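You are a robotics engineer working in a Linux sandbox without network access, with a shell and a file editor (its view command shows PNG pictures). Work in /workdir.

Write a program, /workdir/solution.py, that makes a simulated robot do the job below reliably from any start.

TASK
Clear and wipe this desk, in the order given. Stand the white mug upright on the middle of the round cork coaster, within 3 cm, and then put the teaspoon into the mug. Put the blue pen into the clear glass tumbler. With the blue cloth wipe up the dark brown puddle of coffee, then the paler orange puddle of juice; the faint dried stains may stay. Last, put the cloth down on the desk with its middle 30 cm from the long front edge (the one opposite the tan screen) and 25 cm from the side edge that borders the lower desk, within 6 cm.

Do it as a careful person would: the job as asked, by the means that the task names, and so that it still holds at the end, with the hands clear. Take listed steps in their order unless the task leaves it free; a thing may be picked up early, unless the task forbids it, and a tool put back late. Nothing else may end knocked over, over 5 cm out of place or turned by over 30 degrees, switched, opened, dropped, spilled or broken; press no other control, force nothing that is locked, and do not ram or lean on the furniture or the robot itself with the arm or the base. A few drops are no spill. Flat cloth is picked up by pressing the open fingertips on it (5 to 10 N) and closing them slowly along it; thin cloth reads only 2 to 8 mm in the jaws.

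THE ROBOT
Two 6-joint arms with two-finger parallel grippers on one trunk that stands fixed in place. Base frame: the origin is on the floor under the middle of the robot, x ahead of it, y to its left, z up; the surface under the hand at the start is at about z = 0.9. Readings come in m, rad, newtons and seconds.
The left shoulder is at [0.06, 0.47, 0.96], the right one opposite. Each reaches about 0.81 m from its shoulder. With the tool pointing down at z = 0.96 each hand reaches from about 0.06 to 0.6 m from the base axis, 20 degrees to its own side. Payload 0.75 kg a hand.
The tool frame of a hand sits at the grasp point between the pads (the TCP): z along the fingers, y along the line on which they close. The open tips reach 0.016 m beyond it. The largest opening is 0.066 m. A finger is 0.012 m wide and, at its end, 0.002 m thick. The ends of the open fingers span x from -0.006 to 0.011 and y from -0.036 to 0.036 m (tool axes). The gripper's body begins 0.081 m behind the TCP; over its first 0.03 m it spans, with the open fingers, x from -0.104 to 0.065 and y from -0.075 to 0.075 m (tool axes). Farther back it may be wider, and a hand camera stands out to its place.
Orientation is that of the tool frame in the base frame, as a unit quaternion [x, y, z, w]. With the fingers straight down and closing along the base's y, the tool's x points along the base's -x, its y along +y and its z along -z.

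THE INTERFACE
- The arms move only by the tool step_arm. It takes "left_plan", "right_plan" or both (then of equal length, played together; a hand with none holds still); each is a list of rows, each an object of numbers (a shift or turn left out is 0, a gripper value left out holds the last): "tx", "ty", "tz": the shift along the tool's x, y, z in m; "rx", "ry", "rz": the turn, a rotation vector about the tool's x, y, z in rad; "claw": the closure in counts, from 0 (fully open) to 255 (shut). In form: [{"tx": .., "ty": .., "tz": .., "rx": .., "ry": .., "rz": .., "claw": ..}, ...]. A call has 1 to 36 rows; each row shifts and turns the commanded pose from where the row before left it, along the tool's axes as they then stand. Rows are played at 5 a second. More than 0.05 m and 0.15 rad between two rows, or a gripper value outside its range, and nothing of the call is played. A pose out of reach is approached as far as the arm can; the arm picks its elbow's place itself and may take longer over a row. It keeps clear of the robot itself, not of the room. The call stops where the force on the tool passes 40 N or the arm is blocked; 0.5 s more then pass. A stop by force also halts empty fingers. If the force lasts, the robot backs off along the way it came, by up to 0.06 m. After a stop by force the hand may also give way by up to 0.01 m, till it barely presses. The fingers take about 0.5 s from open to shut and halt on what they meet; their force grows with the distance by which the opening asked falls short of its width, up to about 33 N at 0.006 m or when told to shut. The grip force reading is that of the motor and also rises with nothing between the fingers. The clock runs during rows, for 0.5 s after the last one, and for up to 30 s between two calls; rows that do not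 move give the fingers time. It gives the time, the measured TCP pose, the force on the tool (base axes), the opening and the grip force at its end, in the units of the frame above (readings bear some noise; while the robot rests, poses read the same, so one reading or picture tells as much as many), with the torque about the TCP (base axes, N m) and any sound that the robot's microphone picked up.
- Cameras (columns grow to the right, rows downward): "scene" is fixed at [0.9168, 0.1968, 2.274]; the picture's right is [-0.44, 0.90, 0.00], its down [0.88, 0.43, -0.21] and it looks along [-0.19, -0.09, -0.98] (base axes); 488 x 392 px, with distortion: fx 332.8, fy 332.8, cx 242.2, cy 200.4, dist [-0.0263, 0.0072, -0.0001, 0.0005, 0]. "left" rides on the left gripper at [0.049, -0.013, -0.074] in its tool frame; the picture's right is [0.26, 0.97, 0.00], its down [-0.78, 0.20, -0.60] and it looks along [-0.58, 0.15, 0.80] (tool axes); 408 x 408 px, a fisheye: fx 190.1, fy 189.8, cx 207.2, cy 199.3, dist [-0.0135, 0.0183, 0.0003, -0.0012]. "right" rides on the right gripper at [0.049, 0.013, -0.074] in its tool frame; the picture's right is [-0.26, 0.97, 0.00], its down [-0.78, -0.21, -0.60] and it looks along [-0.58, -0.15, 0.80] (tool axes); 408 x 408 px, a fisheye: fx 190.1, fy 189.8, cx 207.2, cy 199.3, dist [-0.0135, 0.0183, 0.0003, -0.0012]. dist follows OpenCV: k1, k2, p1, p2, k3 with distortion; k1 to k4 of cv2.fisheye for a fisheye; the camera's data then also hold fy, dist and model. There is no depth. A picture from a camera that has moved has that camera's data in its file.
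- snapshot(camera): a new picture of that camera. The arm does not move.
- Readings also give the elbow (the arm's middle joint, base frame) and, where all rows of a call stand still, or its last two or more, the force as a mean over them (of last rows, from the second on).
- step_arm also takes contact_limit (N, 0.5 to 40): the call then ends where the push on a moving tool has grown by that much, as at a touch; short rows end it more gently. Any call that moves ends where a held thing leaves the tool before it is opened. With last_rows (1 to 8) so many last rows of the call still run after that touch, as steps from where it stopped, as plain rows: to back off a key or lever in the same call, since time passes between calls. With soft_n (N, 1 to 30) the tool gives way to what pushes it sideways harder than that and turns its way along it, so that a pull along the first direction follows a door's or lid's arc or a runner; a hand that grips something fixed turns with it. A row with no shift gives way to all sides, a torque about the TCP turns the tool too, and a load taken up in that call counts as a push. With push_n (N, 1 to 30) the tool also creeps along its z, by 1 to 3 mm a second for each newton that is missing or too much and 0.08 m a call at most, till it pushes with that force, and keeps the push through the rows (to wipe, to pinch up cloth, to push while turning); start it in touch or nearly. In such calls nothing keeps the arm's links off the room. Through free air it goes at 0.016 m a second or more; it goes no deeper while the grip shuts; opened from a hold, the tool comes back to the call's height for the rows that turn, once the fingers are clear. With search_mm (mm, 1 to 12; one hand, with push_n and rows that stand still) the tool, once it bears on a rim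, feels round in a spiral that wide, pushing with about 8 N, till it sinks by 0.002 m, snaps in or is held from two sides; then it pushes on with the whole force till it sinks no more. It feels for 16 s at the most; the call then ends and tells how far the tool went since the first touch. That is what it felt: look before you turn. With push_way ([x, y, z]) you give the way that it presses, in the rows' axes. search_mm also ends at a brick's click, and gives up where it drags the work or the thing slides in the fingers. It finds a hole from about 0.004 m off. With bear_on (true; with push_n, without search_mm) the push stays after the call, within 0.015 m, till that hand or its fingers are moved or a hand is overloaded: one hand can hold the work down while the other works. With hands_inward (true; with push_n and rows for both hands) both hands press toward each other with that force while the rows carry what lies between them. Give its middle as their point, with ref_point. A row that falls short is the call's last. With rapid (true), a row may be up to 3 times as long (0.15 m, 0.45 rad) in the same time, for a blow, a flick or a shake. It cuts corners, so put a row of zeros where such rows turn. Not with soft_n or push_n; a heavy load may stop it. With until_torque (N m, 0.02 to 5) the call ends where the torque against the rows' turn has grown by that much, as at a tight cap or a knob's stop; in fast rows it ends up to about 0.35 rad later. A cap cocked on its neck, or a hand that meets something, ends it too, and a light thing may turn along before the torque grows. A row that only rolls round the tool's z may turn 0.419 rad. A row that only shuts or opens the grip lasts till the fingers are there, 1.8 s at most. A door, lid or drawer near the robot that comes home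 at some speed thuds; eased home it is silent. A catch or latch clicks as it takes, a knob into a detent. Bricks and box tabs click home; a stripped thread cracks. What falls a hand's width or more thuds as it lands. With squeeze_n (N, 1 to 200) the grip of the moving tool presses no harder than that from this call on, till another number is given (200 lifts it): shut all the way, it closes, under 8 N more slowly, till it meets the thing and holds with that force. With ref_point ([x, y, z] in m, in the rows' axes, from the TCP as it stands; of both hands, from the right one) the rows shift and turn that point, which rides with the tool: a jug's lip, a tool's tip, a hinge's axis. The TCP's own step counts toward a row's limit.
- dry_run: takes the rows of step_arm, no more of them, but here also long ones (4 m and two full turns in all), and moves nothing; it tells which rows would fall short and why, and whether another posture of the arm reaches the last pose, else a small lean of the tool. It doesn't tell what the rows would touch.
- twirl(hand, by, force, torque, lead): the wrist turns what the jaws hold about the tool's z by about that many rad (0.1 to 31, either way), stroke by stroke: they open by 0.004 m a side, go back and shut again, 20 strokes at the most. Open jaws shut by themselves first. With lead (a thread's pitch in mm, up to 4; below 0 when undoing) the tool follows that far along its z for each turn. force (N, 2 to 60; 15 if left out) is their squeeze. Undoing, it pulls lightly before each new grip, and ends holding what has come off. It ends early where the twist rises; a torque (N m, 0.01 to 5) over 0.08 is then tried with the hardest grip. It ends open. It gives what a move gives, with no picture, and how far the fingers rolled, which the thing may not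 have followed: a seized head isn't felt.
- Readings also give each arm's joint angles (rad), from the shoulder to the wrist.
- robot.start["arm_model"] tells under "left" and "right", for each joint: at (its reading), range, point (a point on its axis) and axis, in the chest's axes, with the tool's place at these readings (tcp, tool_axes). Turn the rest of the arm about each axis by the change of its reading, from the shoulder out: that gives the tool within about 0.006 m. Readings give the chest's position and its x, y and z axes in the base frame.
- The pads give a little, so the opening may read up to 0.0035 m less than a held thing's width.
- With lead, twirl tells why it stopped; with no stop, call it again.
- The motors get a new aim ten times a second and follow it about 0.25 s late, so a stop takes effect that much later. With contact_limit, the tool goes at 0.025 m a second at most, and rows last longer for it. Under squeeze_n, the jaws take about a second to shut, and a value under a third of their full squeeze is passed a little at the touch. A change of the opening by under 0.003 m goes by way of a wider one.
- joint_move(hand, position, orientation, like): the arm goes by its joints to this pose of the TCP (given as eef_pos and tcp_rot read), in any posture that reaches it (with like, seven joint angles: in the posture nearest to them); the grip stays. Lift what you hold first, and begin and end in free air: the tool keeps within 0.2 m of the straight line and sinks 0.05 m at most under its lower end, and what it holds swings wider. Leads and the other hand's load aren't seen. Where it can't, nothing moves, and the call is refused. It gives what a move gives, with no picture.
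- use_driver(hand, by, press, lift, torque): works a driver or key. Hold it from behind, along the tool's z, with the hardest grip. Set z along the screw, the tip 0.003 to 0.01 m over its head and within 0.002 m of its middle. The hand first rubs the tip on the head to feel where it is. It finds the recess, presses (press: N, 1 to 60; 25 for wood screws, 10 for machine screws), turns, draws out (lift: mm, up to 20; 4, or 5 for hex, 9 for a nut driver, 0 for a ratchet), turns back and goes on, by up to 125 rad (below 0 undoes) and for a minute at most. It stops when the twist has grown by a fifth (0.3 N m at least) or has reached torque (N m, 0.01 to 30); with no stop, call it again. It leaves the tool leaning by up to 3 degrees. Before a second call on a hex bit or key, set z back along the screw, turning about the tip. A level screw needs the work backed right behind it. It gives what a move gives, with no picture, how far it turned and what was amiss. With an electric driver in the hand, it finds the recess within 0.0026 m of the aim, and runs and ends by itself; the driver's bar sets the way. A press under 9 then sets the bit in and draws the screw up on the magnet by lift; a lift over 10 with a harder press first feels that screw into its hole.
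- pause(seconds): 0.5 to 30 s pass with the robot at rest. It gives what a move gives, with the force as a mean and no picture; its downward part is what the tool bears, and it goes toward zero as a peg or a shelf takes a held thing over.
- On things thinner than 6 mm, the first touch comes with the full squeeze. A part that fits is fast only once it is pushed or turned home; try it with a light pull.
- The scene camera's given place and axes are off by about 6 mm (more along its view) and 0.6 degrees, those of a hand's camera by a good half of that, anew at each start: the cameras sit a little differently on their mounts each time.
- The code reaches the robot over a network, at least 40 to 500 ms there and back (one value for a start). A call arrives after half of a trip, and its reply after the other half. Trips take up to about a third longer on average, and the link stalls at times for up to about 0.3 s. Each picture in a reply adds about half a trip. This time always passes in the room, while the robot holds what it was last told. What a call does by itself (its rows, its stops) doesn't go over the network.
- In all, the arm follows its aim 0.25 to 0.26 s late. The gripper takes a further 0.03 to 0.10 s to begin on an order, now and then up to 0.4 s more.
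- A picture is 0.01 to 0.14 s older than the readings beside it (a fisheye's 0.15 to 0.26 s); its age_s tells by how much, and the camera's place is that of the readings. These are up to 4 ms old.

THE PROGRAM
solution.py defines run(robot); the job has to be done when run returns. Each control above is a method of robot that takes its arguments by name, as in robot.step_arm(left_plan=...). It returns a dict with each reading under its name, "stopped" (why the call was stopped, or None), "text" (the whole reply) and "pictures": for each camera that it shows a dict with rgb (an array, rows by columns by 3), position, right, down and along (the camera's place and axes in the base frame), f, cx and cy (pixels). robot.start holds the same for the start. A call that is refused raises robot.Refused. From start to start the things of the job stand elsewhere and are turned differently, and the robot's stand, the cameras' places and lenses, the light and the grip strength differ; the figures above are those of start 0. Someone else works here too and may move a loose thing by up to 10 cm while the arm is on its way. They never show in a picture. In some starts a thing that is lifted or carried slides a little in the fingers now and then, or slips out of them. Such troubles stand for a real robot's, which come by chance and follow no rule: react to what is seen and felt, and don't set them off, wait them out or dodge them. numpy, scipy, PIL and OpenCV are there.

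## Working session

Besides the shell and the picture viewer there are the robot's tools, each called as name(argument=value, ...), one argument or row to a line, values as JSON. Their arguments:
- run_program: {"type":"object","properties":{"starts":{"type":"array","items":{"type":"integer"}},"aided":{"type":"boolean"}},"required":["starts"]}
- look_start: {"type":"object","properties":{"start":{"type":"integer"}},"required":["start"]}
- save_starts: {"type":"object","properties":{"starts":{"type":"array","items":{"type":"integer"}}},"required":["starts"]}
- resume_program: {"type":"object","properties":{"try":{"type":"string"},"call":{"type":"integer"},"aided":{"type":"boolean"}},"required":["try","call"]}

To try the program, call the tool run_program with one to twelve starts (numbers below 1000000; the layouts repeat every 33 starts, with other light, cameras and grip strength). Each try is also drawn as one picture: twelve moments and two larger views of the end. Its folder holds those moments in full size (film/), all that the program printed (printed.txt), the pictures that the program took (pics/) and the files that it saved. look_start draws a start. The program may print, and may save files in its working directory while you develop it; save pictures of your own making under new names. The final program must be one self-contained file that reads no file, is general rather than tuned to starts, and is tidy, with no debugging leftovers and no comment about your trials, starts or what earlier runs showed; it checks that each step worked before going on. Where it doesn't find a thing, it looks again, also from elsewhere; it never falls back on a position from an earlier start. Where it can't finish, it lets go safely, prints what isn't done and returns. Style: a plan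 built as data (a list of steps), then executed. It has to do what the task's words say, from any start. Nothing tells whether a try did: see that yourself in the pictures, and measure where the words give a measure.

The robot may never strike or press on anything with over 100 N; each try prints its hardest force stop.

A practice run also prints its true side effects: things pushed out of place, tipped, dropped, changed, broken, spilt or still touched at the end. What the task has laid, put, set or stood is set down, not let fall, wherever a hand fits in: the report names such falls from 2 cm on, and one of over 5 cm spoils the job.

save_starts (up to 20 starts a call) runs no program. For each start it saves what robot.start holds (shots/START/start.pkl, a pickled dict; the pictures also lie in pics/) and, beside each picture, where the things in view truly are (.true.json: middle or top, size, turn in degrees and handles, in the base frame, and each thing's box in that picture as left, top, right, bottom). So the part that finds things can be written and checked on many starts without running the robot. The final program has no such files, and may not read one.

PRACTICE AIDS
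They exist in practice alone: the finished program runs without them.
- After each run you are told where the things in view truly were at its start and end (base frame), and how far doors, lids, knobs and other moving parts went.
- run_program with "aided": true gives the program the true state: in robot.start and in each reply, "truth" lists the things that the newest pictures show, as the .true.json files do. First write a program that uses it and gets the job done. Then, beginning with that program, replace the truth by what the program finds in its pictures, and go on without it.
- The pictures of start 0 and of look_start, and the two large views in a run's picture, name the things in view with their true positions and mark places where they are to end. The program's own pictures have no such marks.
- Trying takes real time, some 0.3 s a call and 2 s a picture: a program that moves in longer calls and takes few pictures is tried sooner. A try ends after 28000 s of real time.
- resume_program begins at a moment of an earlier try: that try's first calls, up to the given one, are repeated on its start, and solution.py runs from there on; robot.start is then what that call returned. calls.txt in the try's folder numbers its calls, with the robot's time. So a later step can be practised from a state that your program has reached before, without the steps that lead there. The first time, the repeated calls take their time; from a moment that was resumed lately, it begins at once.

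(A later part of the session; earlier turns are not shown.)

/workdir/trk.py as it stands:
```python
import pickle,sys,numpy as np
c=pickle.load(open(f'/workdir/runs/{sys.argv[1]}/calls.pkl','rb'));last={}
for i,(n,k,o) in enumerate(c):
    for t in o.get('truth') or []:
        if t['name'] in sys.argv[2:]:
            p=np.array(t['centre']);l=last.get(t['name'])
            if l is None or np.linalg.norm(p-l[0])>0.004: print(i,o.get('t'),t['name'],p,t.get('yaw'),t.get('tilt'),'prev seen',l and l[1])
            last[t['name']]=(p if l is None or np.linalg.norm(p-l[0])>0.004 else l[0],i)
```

run_program(
  starts=[66,67,68,69,70,71,72,106,74,75,76,77],
  aided=true,
)

```text
start 66: the program ran to its end; ended at 439 s after 240 calls; force stops 0; side effects: none; picture: runs/020_start66/film.png
truly, at the start (base frame, m): mug middle [0.38, -0.101, 0.947], turned -45.0 degrees; coaster middle [0.61, -0.099, 0.903], turned -141.0 degrees; teaspoon middle [0.443, 0.03, 0.907], turned -83.0 degrees; pen middle [0.57, 0.092, 0.905], turned -45.0 degrees; tumbler middle [0.616, 0.161, 0.946], turned -164.0 degrees; blue microfibre cloth middle [0.372, -0.322, 0.909], its own corners [[0.486, -0.306, 0.903], [0.461, -0.317, 0.925], [0.458, -0.321, 0.928], [0.485, -0.307, 0.901]], 14% lying open; left desk top top [0.891, -0.184, 0.9], turned -135.0 degrees
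truly, at the end (base frame, m): mug middle [0.612, -0.112, 0.953], turned -30.0 degrees; coaster middle [0.616, -0.096, 0.903], turned -140.0 degrees; teaspoon middle [0.577, -0.092, 0.977], turned -33.0 degrees; pen middle [0.608, 0.168, 0.968], turned -38.0 degrees; tumbler middle [0.616, 0.161, 0.946], turned -164.0 degrees; blue microfibre cloth middle [0.489, -0.277, 0.918], its own corners [[0.568, -0.288, 0.901], [0.571, -0.279, 0.921], [0.569, -0.278, 0.924], [0.563, -0.224, 0.901]], 10% lying open; left desk top top [0.891, -0.184, 0.9], turned -135.0 degrees
t98.6 While trying to stand the mug on the coaster: the mug, as it is held, cannot be brought to the coaster
t180.7 On the way to the mug: the left arm stopped: stopped in row 7 (left hand): the held thing left the tool; the commanded pose is now the measured one
t439.2 The desk is cleared and wiped.
end   #240 t439.2 w2041

start 67: the program ran to its end; ended at 580 s after 401 calls; force stops 13, the hardest at 40 N; side effects: none; picture: runs/020_start67/film.png
truly, at the start (base frame, m): mug middle [0.377, -0.083, 0.947], turned -45.0 degrees; coaster middle [0.53, -0.126, 0.903], turned 25.0 degrees; teaspoon middle [0.48, -0.005, 0.907], turned -140.0 degrees; pen middle [0.649, 0.065, 0.905], turned 76.0 degrees; tumbler middle [0.536, 0.154, 0.946], turned -136.0 degrees; blue microfibre cloth middle [0.372, -0.322, 0.909], its own corners [[0.486, -0.306, 0.903], [0.461, -0.317, 0.925], [0.458, -0.321, 0.928], [0.485, -0.307, 0.901]], 14% lying open; left desk top top [0.891, -0.184, 0.9], turned -135.0 degrees
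truly, at the end (base frame, m): mug middle [0.546, -0.135, 0.953], turned -43.0 degrees; coaster middle [0.543, -0.126, 0.903], turned 21.0 degrees; teaspoon middle [0.513, -0.111, 0.977], turned -35.0 degrees; pen middle [0.521, 0.155, 0.977], turned 178.0 degrees; tumbler middle [0.545, 0.151, 0.946], turned -158.0 degrees; blue microfibre cloth middle [0.491, -0.277, 0.918], its own corners [[0.552, -0.321, 0.904], [0.568, -0.307, 0.92], [0.566, -0.306, 0.924], [0.541, -0.29, 0.901]], 10% lying open; left desk top top [0.891, -0.184, 0.9], turned -135.0 degrees
truly, parts that move: spray bottle trigger turns from 0 (shut) to 20 (open) degrees: -0 at the start, -0 to -0 on the way, -0 at the end
t118.3 While trying to put the teaspoon into the mug: the spoon is not in the hand
t192.9 While trying to put the teaspoon into the mug: the spoon is not in the hand
t579.9 The desk is cleared and wiped.
end   #401 t579.9 w2144

start 68: the program ran to its end; ended at 225 s after 112 calls; force stops 0; side effects: none; picture: runs/020_start68/film.png
truly, at the start (base frame, m): mug middle [0.479, 0.017, 0.947], turned -45.0 degrees; coaster middle [0.653, -0.032, 0.903], turned -149.0 degrees; teaspoon middle [0.551, 0.087, 0.907], turned 119.0 degrees; pen middle [0.638, 0.14, 0.905], turned -40.0 degrees; tumbler middle [0.718, 0.232, 0.946], turned -57.0 degrees; blue microfibre cloth middle [0.443, -0.251, 0.909], its own corners [[0.557, -0.235, 0.903], [0.531, -0.246, 0.925], [0.529, -0.25, 0.928], [0.556, -0.237, 0.901]], 14% lying open; left desk top top [0.962, -0.113, 0.9], turned -135.0 degrees
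truly, at the end (base frame, m): mug middle [0.479, 0.021, 0.947], turned -40.0 degrees; coaster middle [0.653, -0.032, 0.903], turned -149.0 degrees; teaspoon middle [0.551, 0.087, 0.907], turned 119.0 degrees; pen middle [0.638, 0.14, 0.905], turned -40.0 degrees; tumbler middle [0.718, 0.232, 0.946], turned -57.0 degrees; blue microfibre cloth middle [0.443, -0.251, 0.909], its own corners [[0.557, -0.235, 0.903], [0.531, -0.246, 0.925], [0.529, -0.25, 0.928], [0.556, -0.237, 0.901]], 14% lying open; left desk top top [0.962, -0.113, 0.9], turned -135.0 degrees
t73.7 While trying to stand the mug on the coaster: the fingers did not get over the mug's rim
t93.2 While trying to stand the mug on the coaster: the fingers did not get over the mug's rim
t113.3 While trying to stand the mug on the coaster: the fingers did not get over the mug's rim
t133.2 While trying to stand the mug on the coaster: the fingers did not get over the mug's rim
t153.1 While trying to stand the mug on the coaster: the fingers did not get over the mug's rim
t173.2 While trying to stand the mug on the coaster: the fingers did not get over the mug's rim
t193.6 While trying to stand the mug on the coaster: the fingers did not get over the mug's rim
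t214.0 While trying to stand the mug on the coaster: the fingers did not get over the mug's rim
t223.7 Not done: stand the mug on the coaster; put the teaspoon into the mug; put the pen into the tumbler; wipe up the coffee; wipe up the juice; lay the cloth down at its place
end   #112 t223.7 w361

start 69: the program ran to its end; ended at 304 s after 183 calls; force stops 0; side effects: none; picture: runs/020_start69/film.png
truly, at the start (base frame, m): mug middle [0.38, -0.126, 0.947], turned -45.0 degrees; coaster middle [0.564, -0.206, 0.903], turned 40.0 degrees; teaspoon middle [0.475, -0.066, 0.907], turned 128.0 degrees; pen middle [0.569, -0.076, 0.905], turned -41.0 degrees; tumbler middle [0.669, 0.068, 0.946], turned 50.0 degrees; blue microfibre cloth middle [0.372, -0.393, 0.909], its own corners [[0.486, -0.377, 0.903], [0.461, -0.388, 0.925], [0.458, -0.392, 0.928], [0.485, -0.378, 0.901]], 14% lying open; left desk top top [0.891, -0.255, 0.9], turned -135.0 degrees
truly, at the end (base frame, m): mug middle [0.578, -0.213, 0.953], turned -39.0 degrees; coaster middle [0.57, -0.204, 0.903], turned 40.0 degrees; teaspoon middle [0.577, -0.213, 0.975], turned 123.0 degrees; pen middle [0.663, 0.078, 0.968], turned -62.0 degrees; tumbler middle [0.669, 0.068, 0.946], turned 50.0 degrees; blue microfibre cloth middle [0.489, -0.346, 0.917], its own corners [[0.556, -0.38, 0.903], [0.57, -0.37, 0.914], [0.567, -0.37, 0.916], [0.542, -0.381, 0.903]], 11% lying open; left desk top top [0.891, -0.255, 0.9], turned -135.0 degrees
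t303.9 The desk is cleared and wiped.
end   #183 t303.9 w1855

start 70: the program ran to its end; ended at 325 s after 175 calls; force stops 0; side effects: none; picture: runs/020_start70/film.png
truly, at the start (base frame, m): mug middle [0.42, -0.178, 0.947], turned -45.0 degrees; coaster middle [0.61, -0.199, 0.903], turned -168.0 degrees; teaspoon middle [0.496, -0.057, 0.907], turned -59.0 degrees; pen middle [0.479, 0.062, 0.905], turned -26.0 degrees; tumbler middle [0.629, 0.172, 0.946], turned 26.0 degrees; blue microfibre cloth middle [0.337, -0.357, 0.909], its own corners [[0.451, -0.341, 0.903], [0.425, -0.353, 0.925], [0.423, -0.356, 0.928], [0.449, -0.343, 0.901]], 14% lying open; left desk top top [0.856, -0.219, 0.9], turned -135.0 degrees
truly, at the end (base frame, m): mug middle [0.616, -0.207, 0.953], turned -43.0 degrees; coaster middle [0.613, -0.198, 0.903], turned -168.0 degrees; teaspoon middle [0.623, -0.206, 0.977], turned 156.0 degrees; pen middle [0.618, 0.17, 0.969], turned 16.0 degrees; tumbler middle [0.629, 0.172, 0.946], turned 26.0 degrees; blue microfibre cloth middle [0.455, -0.311, 0.918], its own corners [[0.494, -0.366, 0.901], [0.519, -0.365, 0.924], [0.518, -0.364, 0.926], [0.521, -0.322, 0.905]], 11% lying open; left desk top top [0.856, -0.219, 0.9], turned -135.0 degrees
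t324.2 The desk is cleared and wiped.
end   #175 t324.2 w1867

start 71: the program ran to its end; ended at 217 s after 108 calls; force stops 0; side effects: none; picture: runs/020_start71/film.png
truly, at the start (base frame, m): mug middle [0.462, -0.024, 0.947], turned -45.0 degrees; coaster middle [0.682, -0.093, 0.903], turned 91.0 degrees; teaspoon middle [0.583, 0.062, 0.907], turned 117.0 degrees; pen middle [0.631, 0.144, 0.905], turned 129.0 degrees; tumbler middle [0.691, 0.297, 0.946], turned 71.0 degrees; blue microfibre cloth middle [0.443, -0.251, 0.909], its own corners [[0.557, -0.235, 0.903], [0.531, -0.246, 0.925], [0.529, -0.25, 0.928], [0.556, -0.237, 0.901]], 14% lying open; left desk top top [0.962, -0.113, 0.9], turned -135.0 degrees
truly, at the end (base frame, m): mug middle [0.465, -0.013, 0.947], turned -37.0 degrees; coaster middle [0.682, -0.093, 0.903], turned 91.0 degrees; teaspoon middle [0.583, 0.062, 0.907], turned 117.0 degrees; pen middle [0.631, 0.144, 0.905], turned 129.0 degrees; tumbler middle [0.691, 0.297, 0.946], turned 71.0 degrees; blue microfibre cloth middle [0.443, -0.251, 0.909], its own corners [[0.557, -0.235, 0.903], [0.531, -0.246, 0.925], [0.529, -0.25, 0.928], [0.556, -0.237, 0.901]], 14% lying open; left desk top top [0.962, -0.113, 0.9], turned -135.0 degrees
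t74.1 While trying to stand the mug on the coaster: the fingers did not get over the mug's rim
t92.0 While trying to stand the mug on the coaster: the fingers did not get over the mug's rim
t110.9 While trying to stand the mug on the coaster: the fingers did not get over the mug's rim
t129.9 While trying to stand the mug on the coaster: the fingers did not get over the mug's rim
t149.1 While trying to stand the mug on the coaster: the fingers did not get over the mug's rim
t168.3 While trying to stand the mug on the coaster: the fingers did not get over the mug's rim
t186.8 While trying to stand the mug on the coaster: the fingers did not get over the mug's rim
t205.9 While trying to stand the mug on the coaster: the fingers did not get over the mug's rim
t215.5 Not done: stand the mug on the coaster; put the teaspoon into the mug; put the pen into the tumbler; wipe up the coffee; wipe up the juice; lay the cloth down at its place
end   #108 t215.5 w353

start 72: the program ran to its end; ended at 336 s after 180 calls; force stops 0; side effects: none; picture: runs/020_start72/film.png
truly, at the start (base frame, m): mug middle [0.355, -0.057, 0.947], turned -45.0 degrees; coaster middle [0.561, -0.095, 0.903], turned 123.0 degrees; teaspoon middle [0.44, 0.018, 0.907], turned -33.0 degrees; pen middle [0.535, 0.136, 0.905], turned 81.0 degrees; tumbler middle [0.719, 0.136, 0.946], turned -6.0 degrees; blue microfibre cloth middle [0.372, -0.322, 0.909], its own corners [[0.486, -0.306, 0.903], [0.461, -0.317, 0.925], [0.458, -0.321, 0.928], [0.485, -0.307, 0.901]], 14% lying open; left desk top top [0.891, -0.184, 0.9], turned -135.0 degrees
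truly, at the end (base frame, m): mug middle [0.569, -0.106, 0.953], turned -39.0 degrees; coaster middle [0.563, -0.094, 0.903], turned 124.0 degrees; teaspoon middle [0.573, -0.109, 0.977], turned 146.0 degrees; pen middle [0.707, 0.142, 0.969], turned 141.0 degrees; tumbler middle [0.719, 0.136, 0.946], turned -6.0 degrees; blue microfibre cloth middle [0.488, -0.274, 0.916], its own corners [[0.571, -0.29, 0.901], [0.572, -0.268, 0.923], [0.57, -0.269, 0.925], [0.54, -0.253, 0.903]], 12% lying open; left desk top top [0.891, -0.184, 0.9], turned -135.0 degrees
truly, parts that move: spray bottle trigger turns from 0 (shut) to 20 (open) degrees: -0 at the start, -0 to -0 on the way, -0 at the end
t88.0 While trying to stand the mug on the coaster: the mug, as it is held, cannot be brought to the coaster
t112.5 While trying to stand the mug on the coaster: the mug does not show where it was
t335.5 The desk is cleared and wiped.
end   #180 t335.5 w1827

start 106: the program ran to its end; ended at 367 s after 192 calls; force stops 0; side effects: none; picture: runs/020_start106/film.png
truly, at the start (base frame, m): mug middle [0.407, -0.205, 0.947], turned -45.0 degrees; coaster middle [0.567, -0.266, 0.903], turned -37.0 degrees; teaspoon middle [0.523, -0.076, 0.907], turned -47.0 degrees; pen middle [0.616, 0.113, 0.905], turned -136.0 degrees; tumbler middle [0.646, 0.045, 0.946], turned -63.0 degrees; blue microfibre cloth middle [0.372, -0.393, 0.909], its own corners [[0.486, -0.376, 0.903], [0.461, -0.388, 0.925], [0.458, -0.391, 0.928], [0.485, -0.378, 0.901]], 14% lying open; left desk top top [0.891, -0.254, 0.9], turned -135.0 degrees
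truly, at the end (base frame, m): mug middle [0.578, -0.273, 0.953], turned -42.0 degrees; coaster middle [0.571, -0.265, 0.903], turned -37.0 degrees; teaspoon middle [0.581, -0.279, 0.977], turned 140.0 degrees; pen middle [0.656, 0.037, 0.969], turned -38.0 degrees; tumbler middle [0.646, 0.045, 0.946], turned -63.0 degrees; blue microfibre cloth middle [0.475, -0.356, 0.918], its own corners [[0.46, -0.424, 0.903], [0.48, -0.435, 0.916], [0.482, -0.433, 0.919], [0.468, -0.427, 0.901]], 11% lying open; left desk top top [0.891, -0.254, 0.9], turned -135.0 degrees
t115.7 While trying to put the teaspoon into the mug: the spoon does not show where it was
t366.2 The desk is cleared and wiped.
end   #192 t366.2 w1929

start 74: the program ran to its end; ended at 321 s after 180 calls; force stops 0; side effects: none; picture: runs/020_start74/film.png
truly, at the start (base frame, m): mug middle [0.346, -0.076, 0.947], turned -45.0 degrees; coaster middle [0.542, -0.168, 0.903], turned -75.0 degrees; teaspoon middle [0.439, 0.018, 0.907], turned 171.0 degrees; pen middle [0.6, -0.008, 0.905], turned 129.0 degrees; tumbler middle [0.625, 0.195, 0.946], turned 177.0 degrees; blue microfibre cloth middle [0.372, -0.322, 0.909], its own corners [[0.486, -0.306, 0.903], [0.461, -0.317, 0.925], [0.458, -0.321, 0.928], [0.485, -0.307, 0.901]], 14% lying open; left desk top top [0.891, -0.184, 0.9], turned -135.0 degrees
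truly, at the end (base frame, m): mug middle [0.558, -0.172, 0.953], turned -37.0 degrees; coaster middle [0.548, -0.165, 0.903], turned -74.0 degrees; teaspoon middle [0.562, -0.17, 0.976], turned 119.0 degrees; pen middle [0.64, 0.176, 0.976], turned -47.0 degrees; tumbler middle [0.625, 0.195, 0.946], turned 177.0 degrees; blue microfibre cloth middle [0.488, -0.305, 0.918], its own corners [[0.557, -0.345, 0.901], [0.565, -0.336, 0.914], [0.564, -0.334, 0.918], [0.565, -0.312, 0.901]], 10% lying open; left desk top top [0.891, -0.184, 0.9], turned -135.0 degrees
t321.1 The desk is cleared and wiped.
end   #180 t321.1 w1829

start 75: the program ran to its end; ended at 270 s after 152 calls; force stops 0; side effects: none; picture: runs/020_start75/film.png
truly, at the start (base frame, m): mug middle [0.419, 0.566, 0.947], turned 45.0 degrees; coaster middle [0.381, 0.757, 0.903], turned -42.0 degrees; teaspoon middle [0.327, 0.486, 0.907], turned 138.0 degrees; pen middle [0.252, 0.695, 0.905], turned -121.0 degrees; tumbler middle [0.19, 0.846, 0.946], turned -117.0 degrees; blue microfibre cloth middle [0.605, 0.514, 0.909], its own corners [[0.589, 0.627, 0.903], [0.6, 0.602, 0.925], [0.604, 0.6, 0.928], [0.59, 0.626, 0.901]], 14% lying open; left desk top top [0.467, 1.032, 0.9], turned -45.0 degrees
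truly, at the end (base frame, m): mug middle [0.393, 0.765, 0.953], turned 44.0 degrees; coaster middle [0.382, 0.759, 0.903], turned -42.0 degrees; teaspoon middle [0.399, 0.735, 0.979], turned 147.0 degrees; pen middle [0.177, 0.848, 0.969], turned 160.0 degrees; tumbler middle [0.19, 0.846, 0.946], turned -117.0 degrees; blue microfibre cloth middle [0.555, 0.634, 0.916], its own corners [[0.543, 0.727, 0.903], [0.537, 0.716, 0.918], [0.54, 0.715, 0.92], [0.542, 0.72, 0.901]], 11% lying open; left desk top top [0.467, 1.032, 0.9], turned -45.0 degrees
t270.0 The desk is cleared and wiped.
end   #152 t270.0 w1763

start 76: the program ran to its end; ended at 279 s after 158 calls; force stops 0; side effects: none; picture: runs/020_start76/film.png
truly, at the start (base frame, m): mug middle [0.46, -0.165, 0.947], turned -45.0 degrees; coaster middle [0.611, -0.048, 0.903], turned 149.0 degrees; teaspoon middle [0.402, -0.008, 0.907], turned -36.0 degrees; pen middle [0.5, 0.114, 0.905], turned -107.0 degrees; tumbler middle [0.669, 0.102, 0.946], turned 15.0 degrees; blue microfibre cloth middle [0.372, -0.322, 0.909], its own corners [[0.486, -0.306, 0.903], [0.461, -0.317, 0.925], [0.458, -0.321, 0.928], [0.485, -0.307, 0.901]], 14% lying open; left desk top top [0.891, -0.184, 0.9], turned -135.0 degrees
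truly, at the end (base frame, m): mug middle [0.621, -0.049, 0.953], turned 6.0 degrees; coaster middle [0.613, -0.047, 0.903], turned 149.0 degrees; teaspoon middle [0.581, -0.042, 0.977], turned -27.0 degrees; pen middle [0.656, 0.099, 0.969], turned -24.0 degrees; tumbler middle [0.669, 0.102, 0.946], turned 15.0 degrees; blue microfibre cloth middle [0.488, -0.271, 0.918], its own corners [[0.568, -0.291, 0.901], [0.572, -0.293, 0.911], [0.569, -0.294, 0.914], [0.555, -0.292, 0.902]], 10% lying open; left desk top top [0.891, -0.184, 0.9], turned -135.0 degrees
t278.8 The desk is cleared and wiped.
end   #158 t278.8 w1836

start 77: the program ran to its end; ended at 363 s after 247 calls; force stops 2, the hardest at 40 N; side effects: none; picture: runs/020_start77/film.png
truly, at the start (base frame, m): mug middle [0.382, -0.045, 0.947], turned -45.0 degrees; coaster middle [0.498, -0.119, 0.903], turned -152.0 degrees; teaspoon middle [0.463, 0.057, 0.907], turned 179.0 degrees; pen middle [0.547, 0.092, 0.905], turned 132.0 degrees; tumbler middle [0.669, 0.082, 0.946], turned -161.0 degrees; blue microfibre cloth middle [0.372, -0.322, 0.909], its own corners [[0.486, -0.306, 0.903], [0.461, -0.317, 0.925], [0.458, -0.321, 0.928], [0.485, -0.307, 0.901]], 14% lying open; left desk top top [0.891, -0.184, 0.9], turned -135.0 degrees
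truly, at the end (base frame, m): mug middle [0.506, -0.128, 0.953], turned -48.0 degrees; coaster middle [0.501, -0.117, 0.903], turned -152.0 degrees; teaspoon middle [0.504, -0.126, 0.975], turned 154.0 degrees; pen middle [0.678, 0.073, 0.969], turned -31.0 degrees; tumbler middle [0.669, 0.082, 0.946], turned -161.0 degrees; blue microfibre cloth middle [0.485, -0.277, 0.919], its own corners [[0.526, -0.336, 0.901], [0.55, -0.333, 0.915], [0.55, -0.331, 0.919], [0.553, -0.305, 0.901]], 10% lying open; left desk top top [0.891, -0.184, 0.9], turned -135.0 degrees
t112.3 While trying to put the teaspoon into the mug: the spoon does not show where it was
t363.0 The desk is cleared and wiped.
end   #247 t363.0 w1949
```

```bash
cd /workdir; for r in 020_start68 020_start71; do grep -E "PLAN|take_by_rim|GLANCE|^MAP" runs/$r/log.txt | cut -c1-200 | sed -n 5,22p; echo; done; python trk.py 020_start68 mug | head; sed -n 1,32p src/a_geom.py
```

```text
MAP  mug [-1  0](0.34) coaster [-6  3](0.42) spoon [-6  1](0.53) pen [-3  0](0.34) tumbler [-6  0](0.71) cloth [-9  3](1.00) coffee @[0.189 0.11 ] juice @[0.062 0.06 ]
PLAN mug insert right cost 2.13 tilt 56 [ 1.08  0.61  1.2  -0.86  0.61  1.1 ] -> [ 0.68  0.81  0.82  0.18  0.54 -0.46] cpu 0.6
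   GLANCE hand ['mug'] {'mug': (array([7, 3]), np.float64(0.12), 1.31)} true [1 0]
  #36 t72.7 w118 stand_mug/take_by_rim/glide right p [0.448 0.064 0.997] err [1 1 9] F [-2.2  0.6  6.6] gap 0.0397
  #37 t73.7 w119 stand_mug/take_by_rim/glide right p [0.448 0.065 0.997] err [1 1 9] F [ 2.3  7.9 10.9] gap 0.04
MAP  mug [-1  1](0.32) coaster [-6  2](0.44) spoon [-6  2](0.54) pen [-3  0](0.34) tumbler [-6  0](0.71) cloth [-8  3](1.00) coffee @[0.189 0.11 ] juice @[0.062 0.06 ]
PLAN mug insert right cost 2.11 tilt 56 [ 1.08  0.61  1.2  -0.86  0.61  1.1 ] -> [ 0.68  0.81  0.82  0.18  0.54 -0.46] cpu 0.7
   GLANCE hand ['mug'] {'mug': (array([ 7, -1]), np.float64(0.12), 1.4)} true [ 1 -1]
  #45 t92.0 w148 stand_mug/take_by_rim/glide right p [0.446 0.067 0.996] err [-1  3  9] F [ -7.4 -12.2   7. ] gap 0.0401
  #46 t93.2 w150 stand_mug/take_by_rim/glide right p [0.446 0.067 0.996] err [0 4 9] F [-3.  -1.4 10.8] gap 0.0399
MAP  mug [-2  1](0.35) coaster [-6  3](0.43) spoon [-6  2](0.53) pen [-3  0](0.34) tumbler [-6  0](0.70) cloth [-8  3](1.00) coffee @[0.189 0.11 ] juice @[0.062 0.06 ]
PLAN mug insert right cost 2.13 tilt 56 [ 1.08  0.61  1.2  -0.86  0.61  1.09] -> [ 0.68  0.81  0.82  0.18  0.54 -0.46] cpu 0.6
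   GLANCE hand ['mug'] {} true [ 2 -1]
   GLANCE scene ['mug'] {'mug': (array([2, 1]), np.float64(0.31), -0.79)} true [ 2 -1]
  #55 t112.0 w182 stand_mug/take_by_rim/glide right p [0.449 0.065 0.996] err [2 1 8] F [-4.6 -3.5  7.5] gap 0.0399
  #56 t113.3 w184 stand_mug/take_by_rim/glide right p [0.448 0.066 0.995] err [2 1 7] F [-0.9  2.  11.7] gap 0.0399
MAP  mug [-1  1](0.34) coaster [-6  3](0.43) spoon [-6  2](0.54) pen [-3  0](0.34) tumbler [-6  0](0.71) cloth [-9  3](1.00) coffee @[0.189 0.11 ] juice @[0.062 0.06 ]
PLAN mug insert right cost 2.13 tilt 56 [ 1.08  0.61  1.2  -0.86  0.61  1.09] -> [ 0.68  0.81  0.82  0.18  0.54 -0.46] cpu 0.8

MAP  mug [ 0 -5](0.22) coaster [0 0](0.59) spoon [ 0 -1](0.87) pen [-3  0](0.56) tumbler [-1 -1](0.62) cloth [1 1](1.00) coffee @[0.188 0.111] juice @[0.059 0.06 ]
PLAN mug insert right cost 1.91 tilt 56 [ 1.1   0.52  1.36 -1.02  0.72  1.36] -> [ 0.6   0.79  0.87  0.02  0.51 -0.27] cpu 0.7
   GLANCE hand ['mug'] {'mug': (array([7, 7]), np.float64(0.18), -0.87)} true [0 5]
  #36 t72.9 w128 stand_mug/take_by_rim/glide right p [0.439 0.019 0.994] err [ 2 -1  7] F [ -9.1 -11.4   7.9] gap 0.0399
  #37 t74.1 w129 stand_mug/take_by_rim/glide right p [0.44  0.019 0.995] err [3 0 8] F [-7.3 -8.1 11.5] gap 0.0402
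MAP  mug [-3  2](0.26) coaster [0 0](0.59) spoon [ 0 -1](0.87) pen [-3  0](0.56) tumbler [-1 -1](0.62) cloth [0 1](1.00) coffee @[0.188 0.111] juice @[0.059 0.06 ]
PLAN mug insert right cost 1.94 tilt 56 [ 1.07  0.46  1.47 -1.    0.54  1.25] -> [ 0.55  0.77  0.89  0.39  0.55 -0.72] cpu 0.7
   GLANCE hand ['mug'] {'mug': (array([ 7, -2]), np.float64(0.12), 0.87)} true [ 3 -2]
  #45 t92.0 w155 stand_mug/take_by_rim/glide right p [0.426 0.029 1.   ] err [-2  5 12] F [ -8.1 -12.2   7.1] gap 0.04
MAP  mug [-2  1](0.29) coaster [0 0](0.59) spoon [ 0 -1](0.87) pen [-3  0](0.56) tumbler [-1 -1](0.62) cloth [0 1](1.00) coffee @[0.188 0.111] juice @[0.059 0.06 ]
PLAN mug insert right cost 1.94 tilt 56 [ 1.07  0.46  1.46 -0.99  0.54  1.24] -> [ 0.55  0.77  0.89  0.39  0.55 -0.72] cpu 0.7
   GLANCE hand ['mug'] {'mug': (array([ 6, -2]), np.float64(0.21), 0.0)} true [ 2 -1]
  #53 t109.9 w181 stand_mug/take_by_rim/glide right p [0.427 0.028 0.998] err [-4  4 11] F [-5.1 -7.4 10.5] gap 0.0402
  #54 t110.9 w183 stand_mug/take_by_rim/glide right p [0.429 0.028 0.999] err [-1  4 11] F [-1.3 -1.2 10.7] gap 0.0397
MAP  mug [ 2 -3](0.28) coaster [0 0](0.59) spoon [ 0 -1](0.86) pen [-3  0](0.56) tumbler [-1 -1](0.61) cloth [1 1](1.00) coffee @[0.188 0.111] juice @[0.059 0.06 ]
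PLAN mug insert right cost 1.94 tilt 56 [ 1.06  0.46  1.46 -0.98  0.53  1.23] -> [ 0.55  0.77  0.89  0.39  0.55 -0.72] cpu 0.8
   GLANCE hand ['mug'] {'mug': (array([3, 2]), np.float64(0.09), 0.0)} true [-2  3]
  #62 t128.8 w210 stand_mug/take_by_rim/glide right p [0.433 0.023 0.996] err [1 1 8] F [-5.1 -6.   7.5] gap 0.0398

0 0.0 mug [0.479 0.017 0.947] -45.0 0 prev seen None
106 214.0 mug [0.48  0.021 0.947] -40.0 0 prev seen 105
"""Clear and wipe the desk: mug onto the coaster, spoon into the mug, pen into the tumbler,
wipe up the coffee and then the juice, and lay the cloth down at its place."""
from collections import Counter
from contextlib import suppress
from dataclasses import dataclass, field, replace
from functools import cache, partial
from itertools import product

import cv2
import numpy as np
from scipy.spatial.transform import Rotation

# ---------------------------------------------------------------------------------------------
# Sizes (m) and weights (N)
# ---------------------------------------------------------------------------------------------
DESK_Z = 0.9
MUG_RADIUS, MUG_HEIGHT, MUG_WALL = 0.039, 0.095, 0.004
GLASS_RADIUS, GLASS_HEIGHT = 0.039, 0.092
COASTER_RADIUS, COASTER_HEIGHT = 0.05, 0.006
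STICK_LENGTH = 0.141
CLOTH_FROM_FRONT, CLOTH_FROM_SIDE = 0.30, 0.25
WEIGHTS = {"mug": 3.3, "tumbler": 2.0}
PUDDLES = ("coffee", "juice")

TIP = 0.016
FULL_GAP = 0.066
UP = np.array([0.0, 0.0, 1.0])


# ---------------------------------------------------------------------------------------------
# Geometry
# ---------------------------------------------------------------------------------------------
```

```bash
cd /workdir && for d in runs/01[89]_* runs/020_*; do echo -n "$d "; grep -E "PLAN mug|take_by_rim/glide|take_by_rim/take right grip|take_by_rim/take left grip" $d/log.txt | head -4 | sed -E 's/.*(tilt [0-9]+).*/\1/; s/.*glide (right|left) p \[([^]]*)\] err (\[[^]]*\]) F (\[[^]]*\]).*/| \3 F\4/; s/.*grip.*p \[.* ([0-9.]+) *\] gap (.*)/| z \1 gap \2/' | tr '\n' ' '; echo; done | sort -k3,3n
```

```text
runs/019_start65 tilt 0 | [1 0 0] F[1.9 1.8 6.3] | z 0.978 gap 0.0034 
runs/020_start75 tilt 0 | [1 1 0] F[1.2 1.1 5.6] | z 0.98 gap 0.0049 
runs/018_start45 tilt 15 
runs/019_start40 tilt 15 | [ 1 -1  0] F[2.7 1.2 8.1] | z 0.98 gap 0.0052 
runs/019_start59 tilt 15 | [0 2 0] F[2.3 2.1 6.5] | z 0.98 gap 0.0039 
runs/019_start61 tilt 15 | [-2  3 -1] F[3.2 4.3 7.9] | z 0.978 gap 0.0044 
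runs/019_start62 tilt 15 | [-2  1  1] F[1.9 3.3 6.8] | z 0.981 gap 0.0043 
runs/020_start106 tilt 15 | [1 0 0] F[2.2 1.6 7. ] | z 0.98 gap 0.0036 
runs/018_start34 tilt 25 
runs/018_start44 tilt 25 
runs/018_start50 tilt 25 tilt 25 
runs/018_start52 tilt 25 
runs/018_start56 tilt 25 
runs/018_start64 tilt 25 tilt 25 
runs/019_start34 tilt 25 | [ 2 -2  0] F[0.6 1.8 6.9] | z 0.979 gap 0.0065 | [-1 -1  1] F[-5.8  2.9  2.4] 
runs/019_start44 tilt 25 | [1 2 4] F[1.1 2.4 5.4] | z 0.981 gap 0.0061 
runs/019_start64 tilt 25 | [ 1 -1 -3] F[-0.1  3.2  6.9] | z 0.976 gap 0.0049 | [-2  0  3] F[-6.1  3.4  5.2] 
runs/020_start67 tilt 25 | [ 2 -2  2] F[0.  1.6 6.5] | [ 1 -1 -2] F[-3.2 -5.5  1.9] | z 0.978 gap 0.0069 
runs/020_start69 tilt 25 | [0 1 3] F[1.4 2.5 7.1] | z 0.984 gap 0.0055 
runs/020_start74 tilt 25 | [-1  3  0] F[1.9 2.3 8.1] | [1 1 0] F[ 5.8 10.4 -1.6] | z 0.982 gap 0.0067 
runs/020_start77 tilt 25 | [0 2 4] F[0.8 2.  6.9] | [1 1 1] F[0.7 2.3 5.7] | z 0.981 gap 0.0066 
runs/018_start51 tilt 33 
runs/018_start55 tilt 33 
runs/019_start55 tilt 33 | [-2  1  0] F[2.5 3.8 7.1] | z 0.98 gap 0.0078 
runs/019_start63 tilt 33 | [ 2 -3  0] F[0.2 1.7 7.3] | z 0.981 gap 0.0079 
runs/020_start70 tilt 33 | [-1  1 -1] F[2.3 1.7 7.1] | z 0.979 gap 0.0073 
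runs/020_start72 tilt 33 | [-3  1  1] F[-0.1  2.1  6.4] | [0 0 0] F[0.3 1.4 5.2] | z 0.981 gap 0.0075 
runs/018_start47 tilt 41 tilt 49 
runs/018_start58 tilt 41 
runs/020_start66 tilt 41 | [ 4 -2  1] F[0.3 1.3 6.4] | [-2  2  0] F[1.7 1.3 6.1] | z 0.984 gap 0.0106 
runs/019_start60 tilt 49 | [0 0 2] F[-1.6  1.2  8.1] | z 0.987 gap 0.0106 
runs/020_start76 tilt 49 | [1 0 2] F[-0.3  2.5  8.1] | z 0.987 gap 0.0117 
runs/018_start53 tilt 56 tilt 56 
runs/019_start54 tilt 56 | [-2  1  6] F[-7.4 -7.8  8.5] | z 0.994 gap 0.0105 tilt 56 
runs/020_start68 tilt 56 | [1 1 9] F[-2.2  0.6  6.6] | [1 1 9] F[ 2.3  7.9 10.9] tilt 56 
runs/020_start71 tilt 56 | [ 2 -1  7] F[ -9.1 -11.4   7.9] | [3 0 8] F[-7.3 -8.1 11.5] tilt 56 
```

```bash
cd /workdir && sed -n 160,207p src/c_cam.py; cat src/b_kin.py; for r in 018_start53 019_start54 020_start76 019_start60 020_start66; do echo == $r; grep -E "stand_mug|held mug" runs/$r/log.txt | grep -A5 -E "take right grip" | cut -c1-170 | head -7; done
```

```text
# The hand's shape in tool axes. A finger's y counts outward from its inner face.
FINGER_TIP = np.array([[x, y, z] for xs, depth, z in (((-0.0015, 0.009), 0.002, TIP),
                                                      ((-0.01, 0.0225), 0.023, -0.045))
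                       for x in xs for y in (0, depth)])
FINGER_ROOT = np.array([[x, y, z] for x in (-0.012, 0.025) for y in (0, 0.03)
                        for z in (-0.041, -0.075)])
HAND_BODY = [np.array(list(product(*sides))) for sides in (
    ((-0.03, 0.03), (-0.075, 0.075), (-0.075, -0.115)), ((-0.104, 0.065), (-0.028, 0.028), (-0.075, -0.13)))]
BALL = np.array([unit((x, y, z)) for x in (-1, 0, 1) for y in (-1, 0, 1) for z in (-1, 0, 1)
                 if (x, y, z) != (0, 0, 0)])


def finger_parts(gap):
    return [(part + (0, gap / 2, 0)) * (1, sign, 1)
            for part in (FINGER_TIP, FINGER_ROOT) for sign in (1, -1)]


def with_edges(corners):
    """Corners with points along the lines between them, for lenses that bend lines."""
    shares = np.linspace(0, 1, 5)[:, None, None, None]
    return (corners[:, None] + shares * (corners - corners[:, None])).reshape(-1, 3)


def hide_arm(view, side, q, gap):
    """Mask an arm that the picture shows from outside."""
    elbow, wrist, tool = chain(side, q)
    shoulder = SHOULDER[side]
    links = ((shoulder - 0.06 * UP, shoulder, 0.075), (shoulder, elbow, 0.065),
             (elbow, wrist, 0.055), (wrist, tool.apply((0, 0, -0.11)), 0.05))
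    for a, b, radius in links:
        view.hide(np.vstack([a + radius * BALL, b + radius * BALL]), 3)
    for part in HAND_BODY:
        view.hide(tool.apply(part), 2)
    for part in finger_parts(gap):
        view.hide(tool.apply(part), 2)


def hide_own_hand(view, tool, gap, margin):
    """Mask the fingers and the rail in the picture of that hand's camera."""
    for part in finger_parts(gap):
        view.hide(tool.apply(with_edges(part)), margin)
    rays = view.own_rays(view.pixels[::4, ::4]) @ view.pose.R.T @ tool.R
    ahead = (rays[..., 2] > -0.2 * rays[..., 0]).astype(np.float32)
    view.seen &= sample(ahead, np.minimum(view.pixels / 4, np.array(ahead.shape[::-1]) - 1)) > 0.5


# ---------------------------------------------------------------------------------------------
# The arms' kinematics (six joints, spherical wrist)
# ---------------------------------------------------------------------------------------------
UPPER_ARM, UPPER_ARM_KINK, FOREARM, HAND = 0.30585, 0.19595, 0.3, 0.2
SHOULDER = {"left": np.array([0.06, 0.47, 0.96]), "right": np.array([0.06, -0.47, 0.96])}
MIRROR = {"left": -1, "right": 1}
JOINT_MIN = np.array([-3.0, -1.75, 0.31, -3.0, 0.08, -3.0])
JOINT_MAX = np.array([3.0, 1.2, 2.9, 3.0, 2.17, 3.0])


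def chain(side, q):
    """Elbow, wrist and tool pose at these joint angles."""
    base = about_z(MIRROR[side] * q[0])
    elbow = SHOULDER[side] + (base @ about_y(q[1] + UPPER_ARM_KINK))[:, 2] * UPPER_ARM
    fore = base @ about_y(q[1] + q[2])
    wrist = elbow + fore[:, 2] * FOREARM
    R = fore @ about_z(MIRROR[side] * q[3]) @ about_y(q[4]) @ about_z(MIRROR[side] * q[5])
    return elbow, wrist, Pose(wrist + R[:, 2] * HAND, R)


def forward(side, q):
    return chain(side, q)[2]


def joints_for(side, pose):
    """Joint angles for a tool pose, elbow up and wrist bent downward; None when too far."""
    wrist = pose.p - pose.R[:, 2] * HAND - SHOULDER[side]
    cosine = (wrist @ wrist - UPPER_ARM ** 2 - FOREARM ** 2) / (2 * UPPER_ARM * FOREARM)
    if abs(cosine) >= 1:
        return None
    bend, swing = np.arccos(cosine), bearing(wrist)
    lean = np.arctan2(np.hypot(wrist[0], wrist[1]), wrist[2])
    lean -= np.arctan2(FOREARM * np.sin(bend), UPPER_ARM + FOREARM * cosine)
    M = (about_z(swing) @ about_y(lean + bend)).T @ pose.R
    sign = MIRROR[side]
    return np.array([sign * swing, lean - UPPER_ARM_KINK, bend + UPPER_ARM_KINK,
                     sign * np.arctan2(M[1, 2], M[0, 2]), np.arccos(np.clip(M[2, 2], -1, 1)),
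                     sign * np.arctan2(M[2, 1], -M[2, 0])])


def tool_axes(azimuth, tilt=0.0, roll=0.0):
    """Fingers down, then leant toward the azimuth; without roll the camera is underneath."""
    return about_z(azimuth) @ about_y(np.pi - tilt) @ about_z(roll)


== 018_start53
  #45 t104.0 w172 stand_mug/take right grip (0.0, 4) p [ 0.431 -0.095  0.993] gap 0.0123
  #46 t106.8 w177 stand_mug/take/glide right p [ 0.425 -0.092  1.01 ] err [-1  1  0] F [  1.6  -1.4 -11.3] gap 0.0073
       held mug off [16  6  4] {'centre': [0.462, -0.135, 0.973], 'yaw': -29.0, 'tilt': 13, 'foot_top_z': [0.912, 1.034]}
  #48 t110.2 w184 stand_mug/take/check_hold/steady_mug/reach_first right p [ 0.446 -0.095  1.012] err [ 2 -2 -5] F [-10.8 -12.9  -7.5] gap 0.0073
       held mug off [-4  3  2] {'centre': [0.474, -0.139, 0.967], 'yaw': -29.0, 'tilt': 2, 'foot_top_z': [0.917, 1.017]}
  #49 t113.4 w190 stand_mug/bring_to/carry right p [ 0.539 -0.075  1.013] err [ 0 -2 -4] F [-16.7 -11.5  -6.8] gap 0.0073
== 019_start54
  #37 t84.8 w150 stand_mug/take_by_rim/take right grip (0.0, 4) p [0.438 0.017 0.994] gap 0.0105
  #38 t88.0 w159 stand_mug/take_by_rim/take/glide right p [0.436 0.015 1.008] err [-1 -1 -2] F [  3.6   5.  -10.8] gap 0.0078
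       held mug off [15  0  4] {'centre': [0.481, -0.031, 0.971], 'yaw': -37.0, 'tilt': 11, 'foot_top_z': [0.911, 1.03]}
  #40 t91.4 w167 stand_mug/take_by_rim/take/check_hold/steady_mug/reach_first right p [0.454 0.009 1.013] err [ 1 -1 -3] F [-11.  -14.7  -5.6] gap 0.0077
       held mug off [-2 -8  0] {'centre': [0.491, -0.037, 0.967], 'yaw': -37.0, 'tilt': 0, 'foot_top_z': [0.919, 1.015]}
  #41 t94.4 w173 stand_mug/bring_to/carry right p [ 0.571 -0.044  1.015] err [-1 -1 -2] F [-19.3 -14.8  -7.1] gap 0.0077
== 020_start76
  #37 t75.0 w117 stand_mug/take_by_rim/take right grip (0.0, 4) p [ 0.443 -0.113  0.987] gap 0.0117
  #38 t77.1 w121 stand_mug/take_by_rim/take/glide right p [ 0.439 -0.112  1.007] err [-2  1  0] F [ 4.7  5.5 -9.8] gap 0.007
       held mug off [17  6  3] {'centre': [0.477, -0.155, 0.971], 'yaw': -29.0, 'tilt': 12, 'foot_top_z': [0.911, 1.032]}
  #40 t80.1 w127 stand_mug/take_by_rim/take/check_hold/steady_mug/reach_first right p [ 0.46  -0.111  1.011] err [0 1 0] F [-12.9 -13.   -8.1] gap 0.007
       held mug off [ 1  1 -2] {'centre': [0.488, -0.155, 0.967], 'yaw': -29.0, 'tilt': 2, 'foot_top_z': [0.917, 1.017]}
  #42 t84.2 w137 stand_mug/bring_to/carry right p [ 0.484 -0.096  1.01 ] err [ 0 -2 -1] F [-16.3 -11.2  -7.3] gap 0.007
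== 019_start60
  #37 t73.8 w145 stand_mug/take_by_rim/take right grip (0.0, 4) p [ 0.396 -0.065  0.987] gap 0.0106
  #38 t76.2 w149 stand_mug/take_by_rim/take/glide right p [ 0.392 -0.064  1.006] err [-3  1 -1] F [  1.3  -1.4 -12.9] gap 0.0082
       held mug off [4 0 4] {'centre': [0.421, -0.112, 0.97], 'yaw': -42.0, 'tilt': 7, 'foot_top_z': [0.914, 1.026]}
  #40 t78.5 w158 stand_mug/take_by_rim/take/check_hold/steady_mug/reach_first right p [ 0.401 -0.067  1.012] err [ 0 -1 -1] F [ -9.2 -15.   -7.7] gap 0.0081
       held mug off [-7 -3  4] {'centre': [0.426, -0.114, 0.971], 'yaw': -42.0, 'tilt': 2, 'foot_top_z': [0.923, 1.02]}
  #41 t81.1 w163 stand_mug/bring_to/carry right p [ 0.493 -0.043  1.013] err [-1 -1  0] F [-16.6 -14.7  -7.5] gap 0.0081
== 020_start66
  #38 t86.5 w138 stand_mug/take_by_rim/take right grip (0.0, 4) p [ 0.341 -0.055  0.984] gap 0.0106
  #39 t88.6 w143 stand_mug/take_by_rim/take/glide right p [ 0.343 -0.058  1.006] err [-1  0  2] F [  1.8   1.2 -12.2] gap 0.0063
       held mug off [10 13  0] {'centre': [0.39, -0.087, 0.969], 'yaw': -33.0, 'tilt': 14, 'foot_top_z': [0.912, 1.025]}
  #41 t91.1 w149 stand_mug/take_by_rim/take/check_hold/steady_mug/reach_first right p [ 0.343 -0.047  1.01 ] err [0 1 0] F [ -5.6 -14.1  -6.8] gap 0.0063
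       held mug off [ 5 10  9] {'centre': [0.39, -0.079, 0.976], 'yaw': -32.0, 'tilt': 10, 'foot_top_z': [0.919, 1.032]}
  #43 t95.1 w159 stand_mug/bring_to/carry right p [ 0.453 -0.072  1.005] err [-2  0 -1] F [-13.9 -12.8  -7.3] gap 0.0063
--
```

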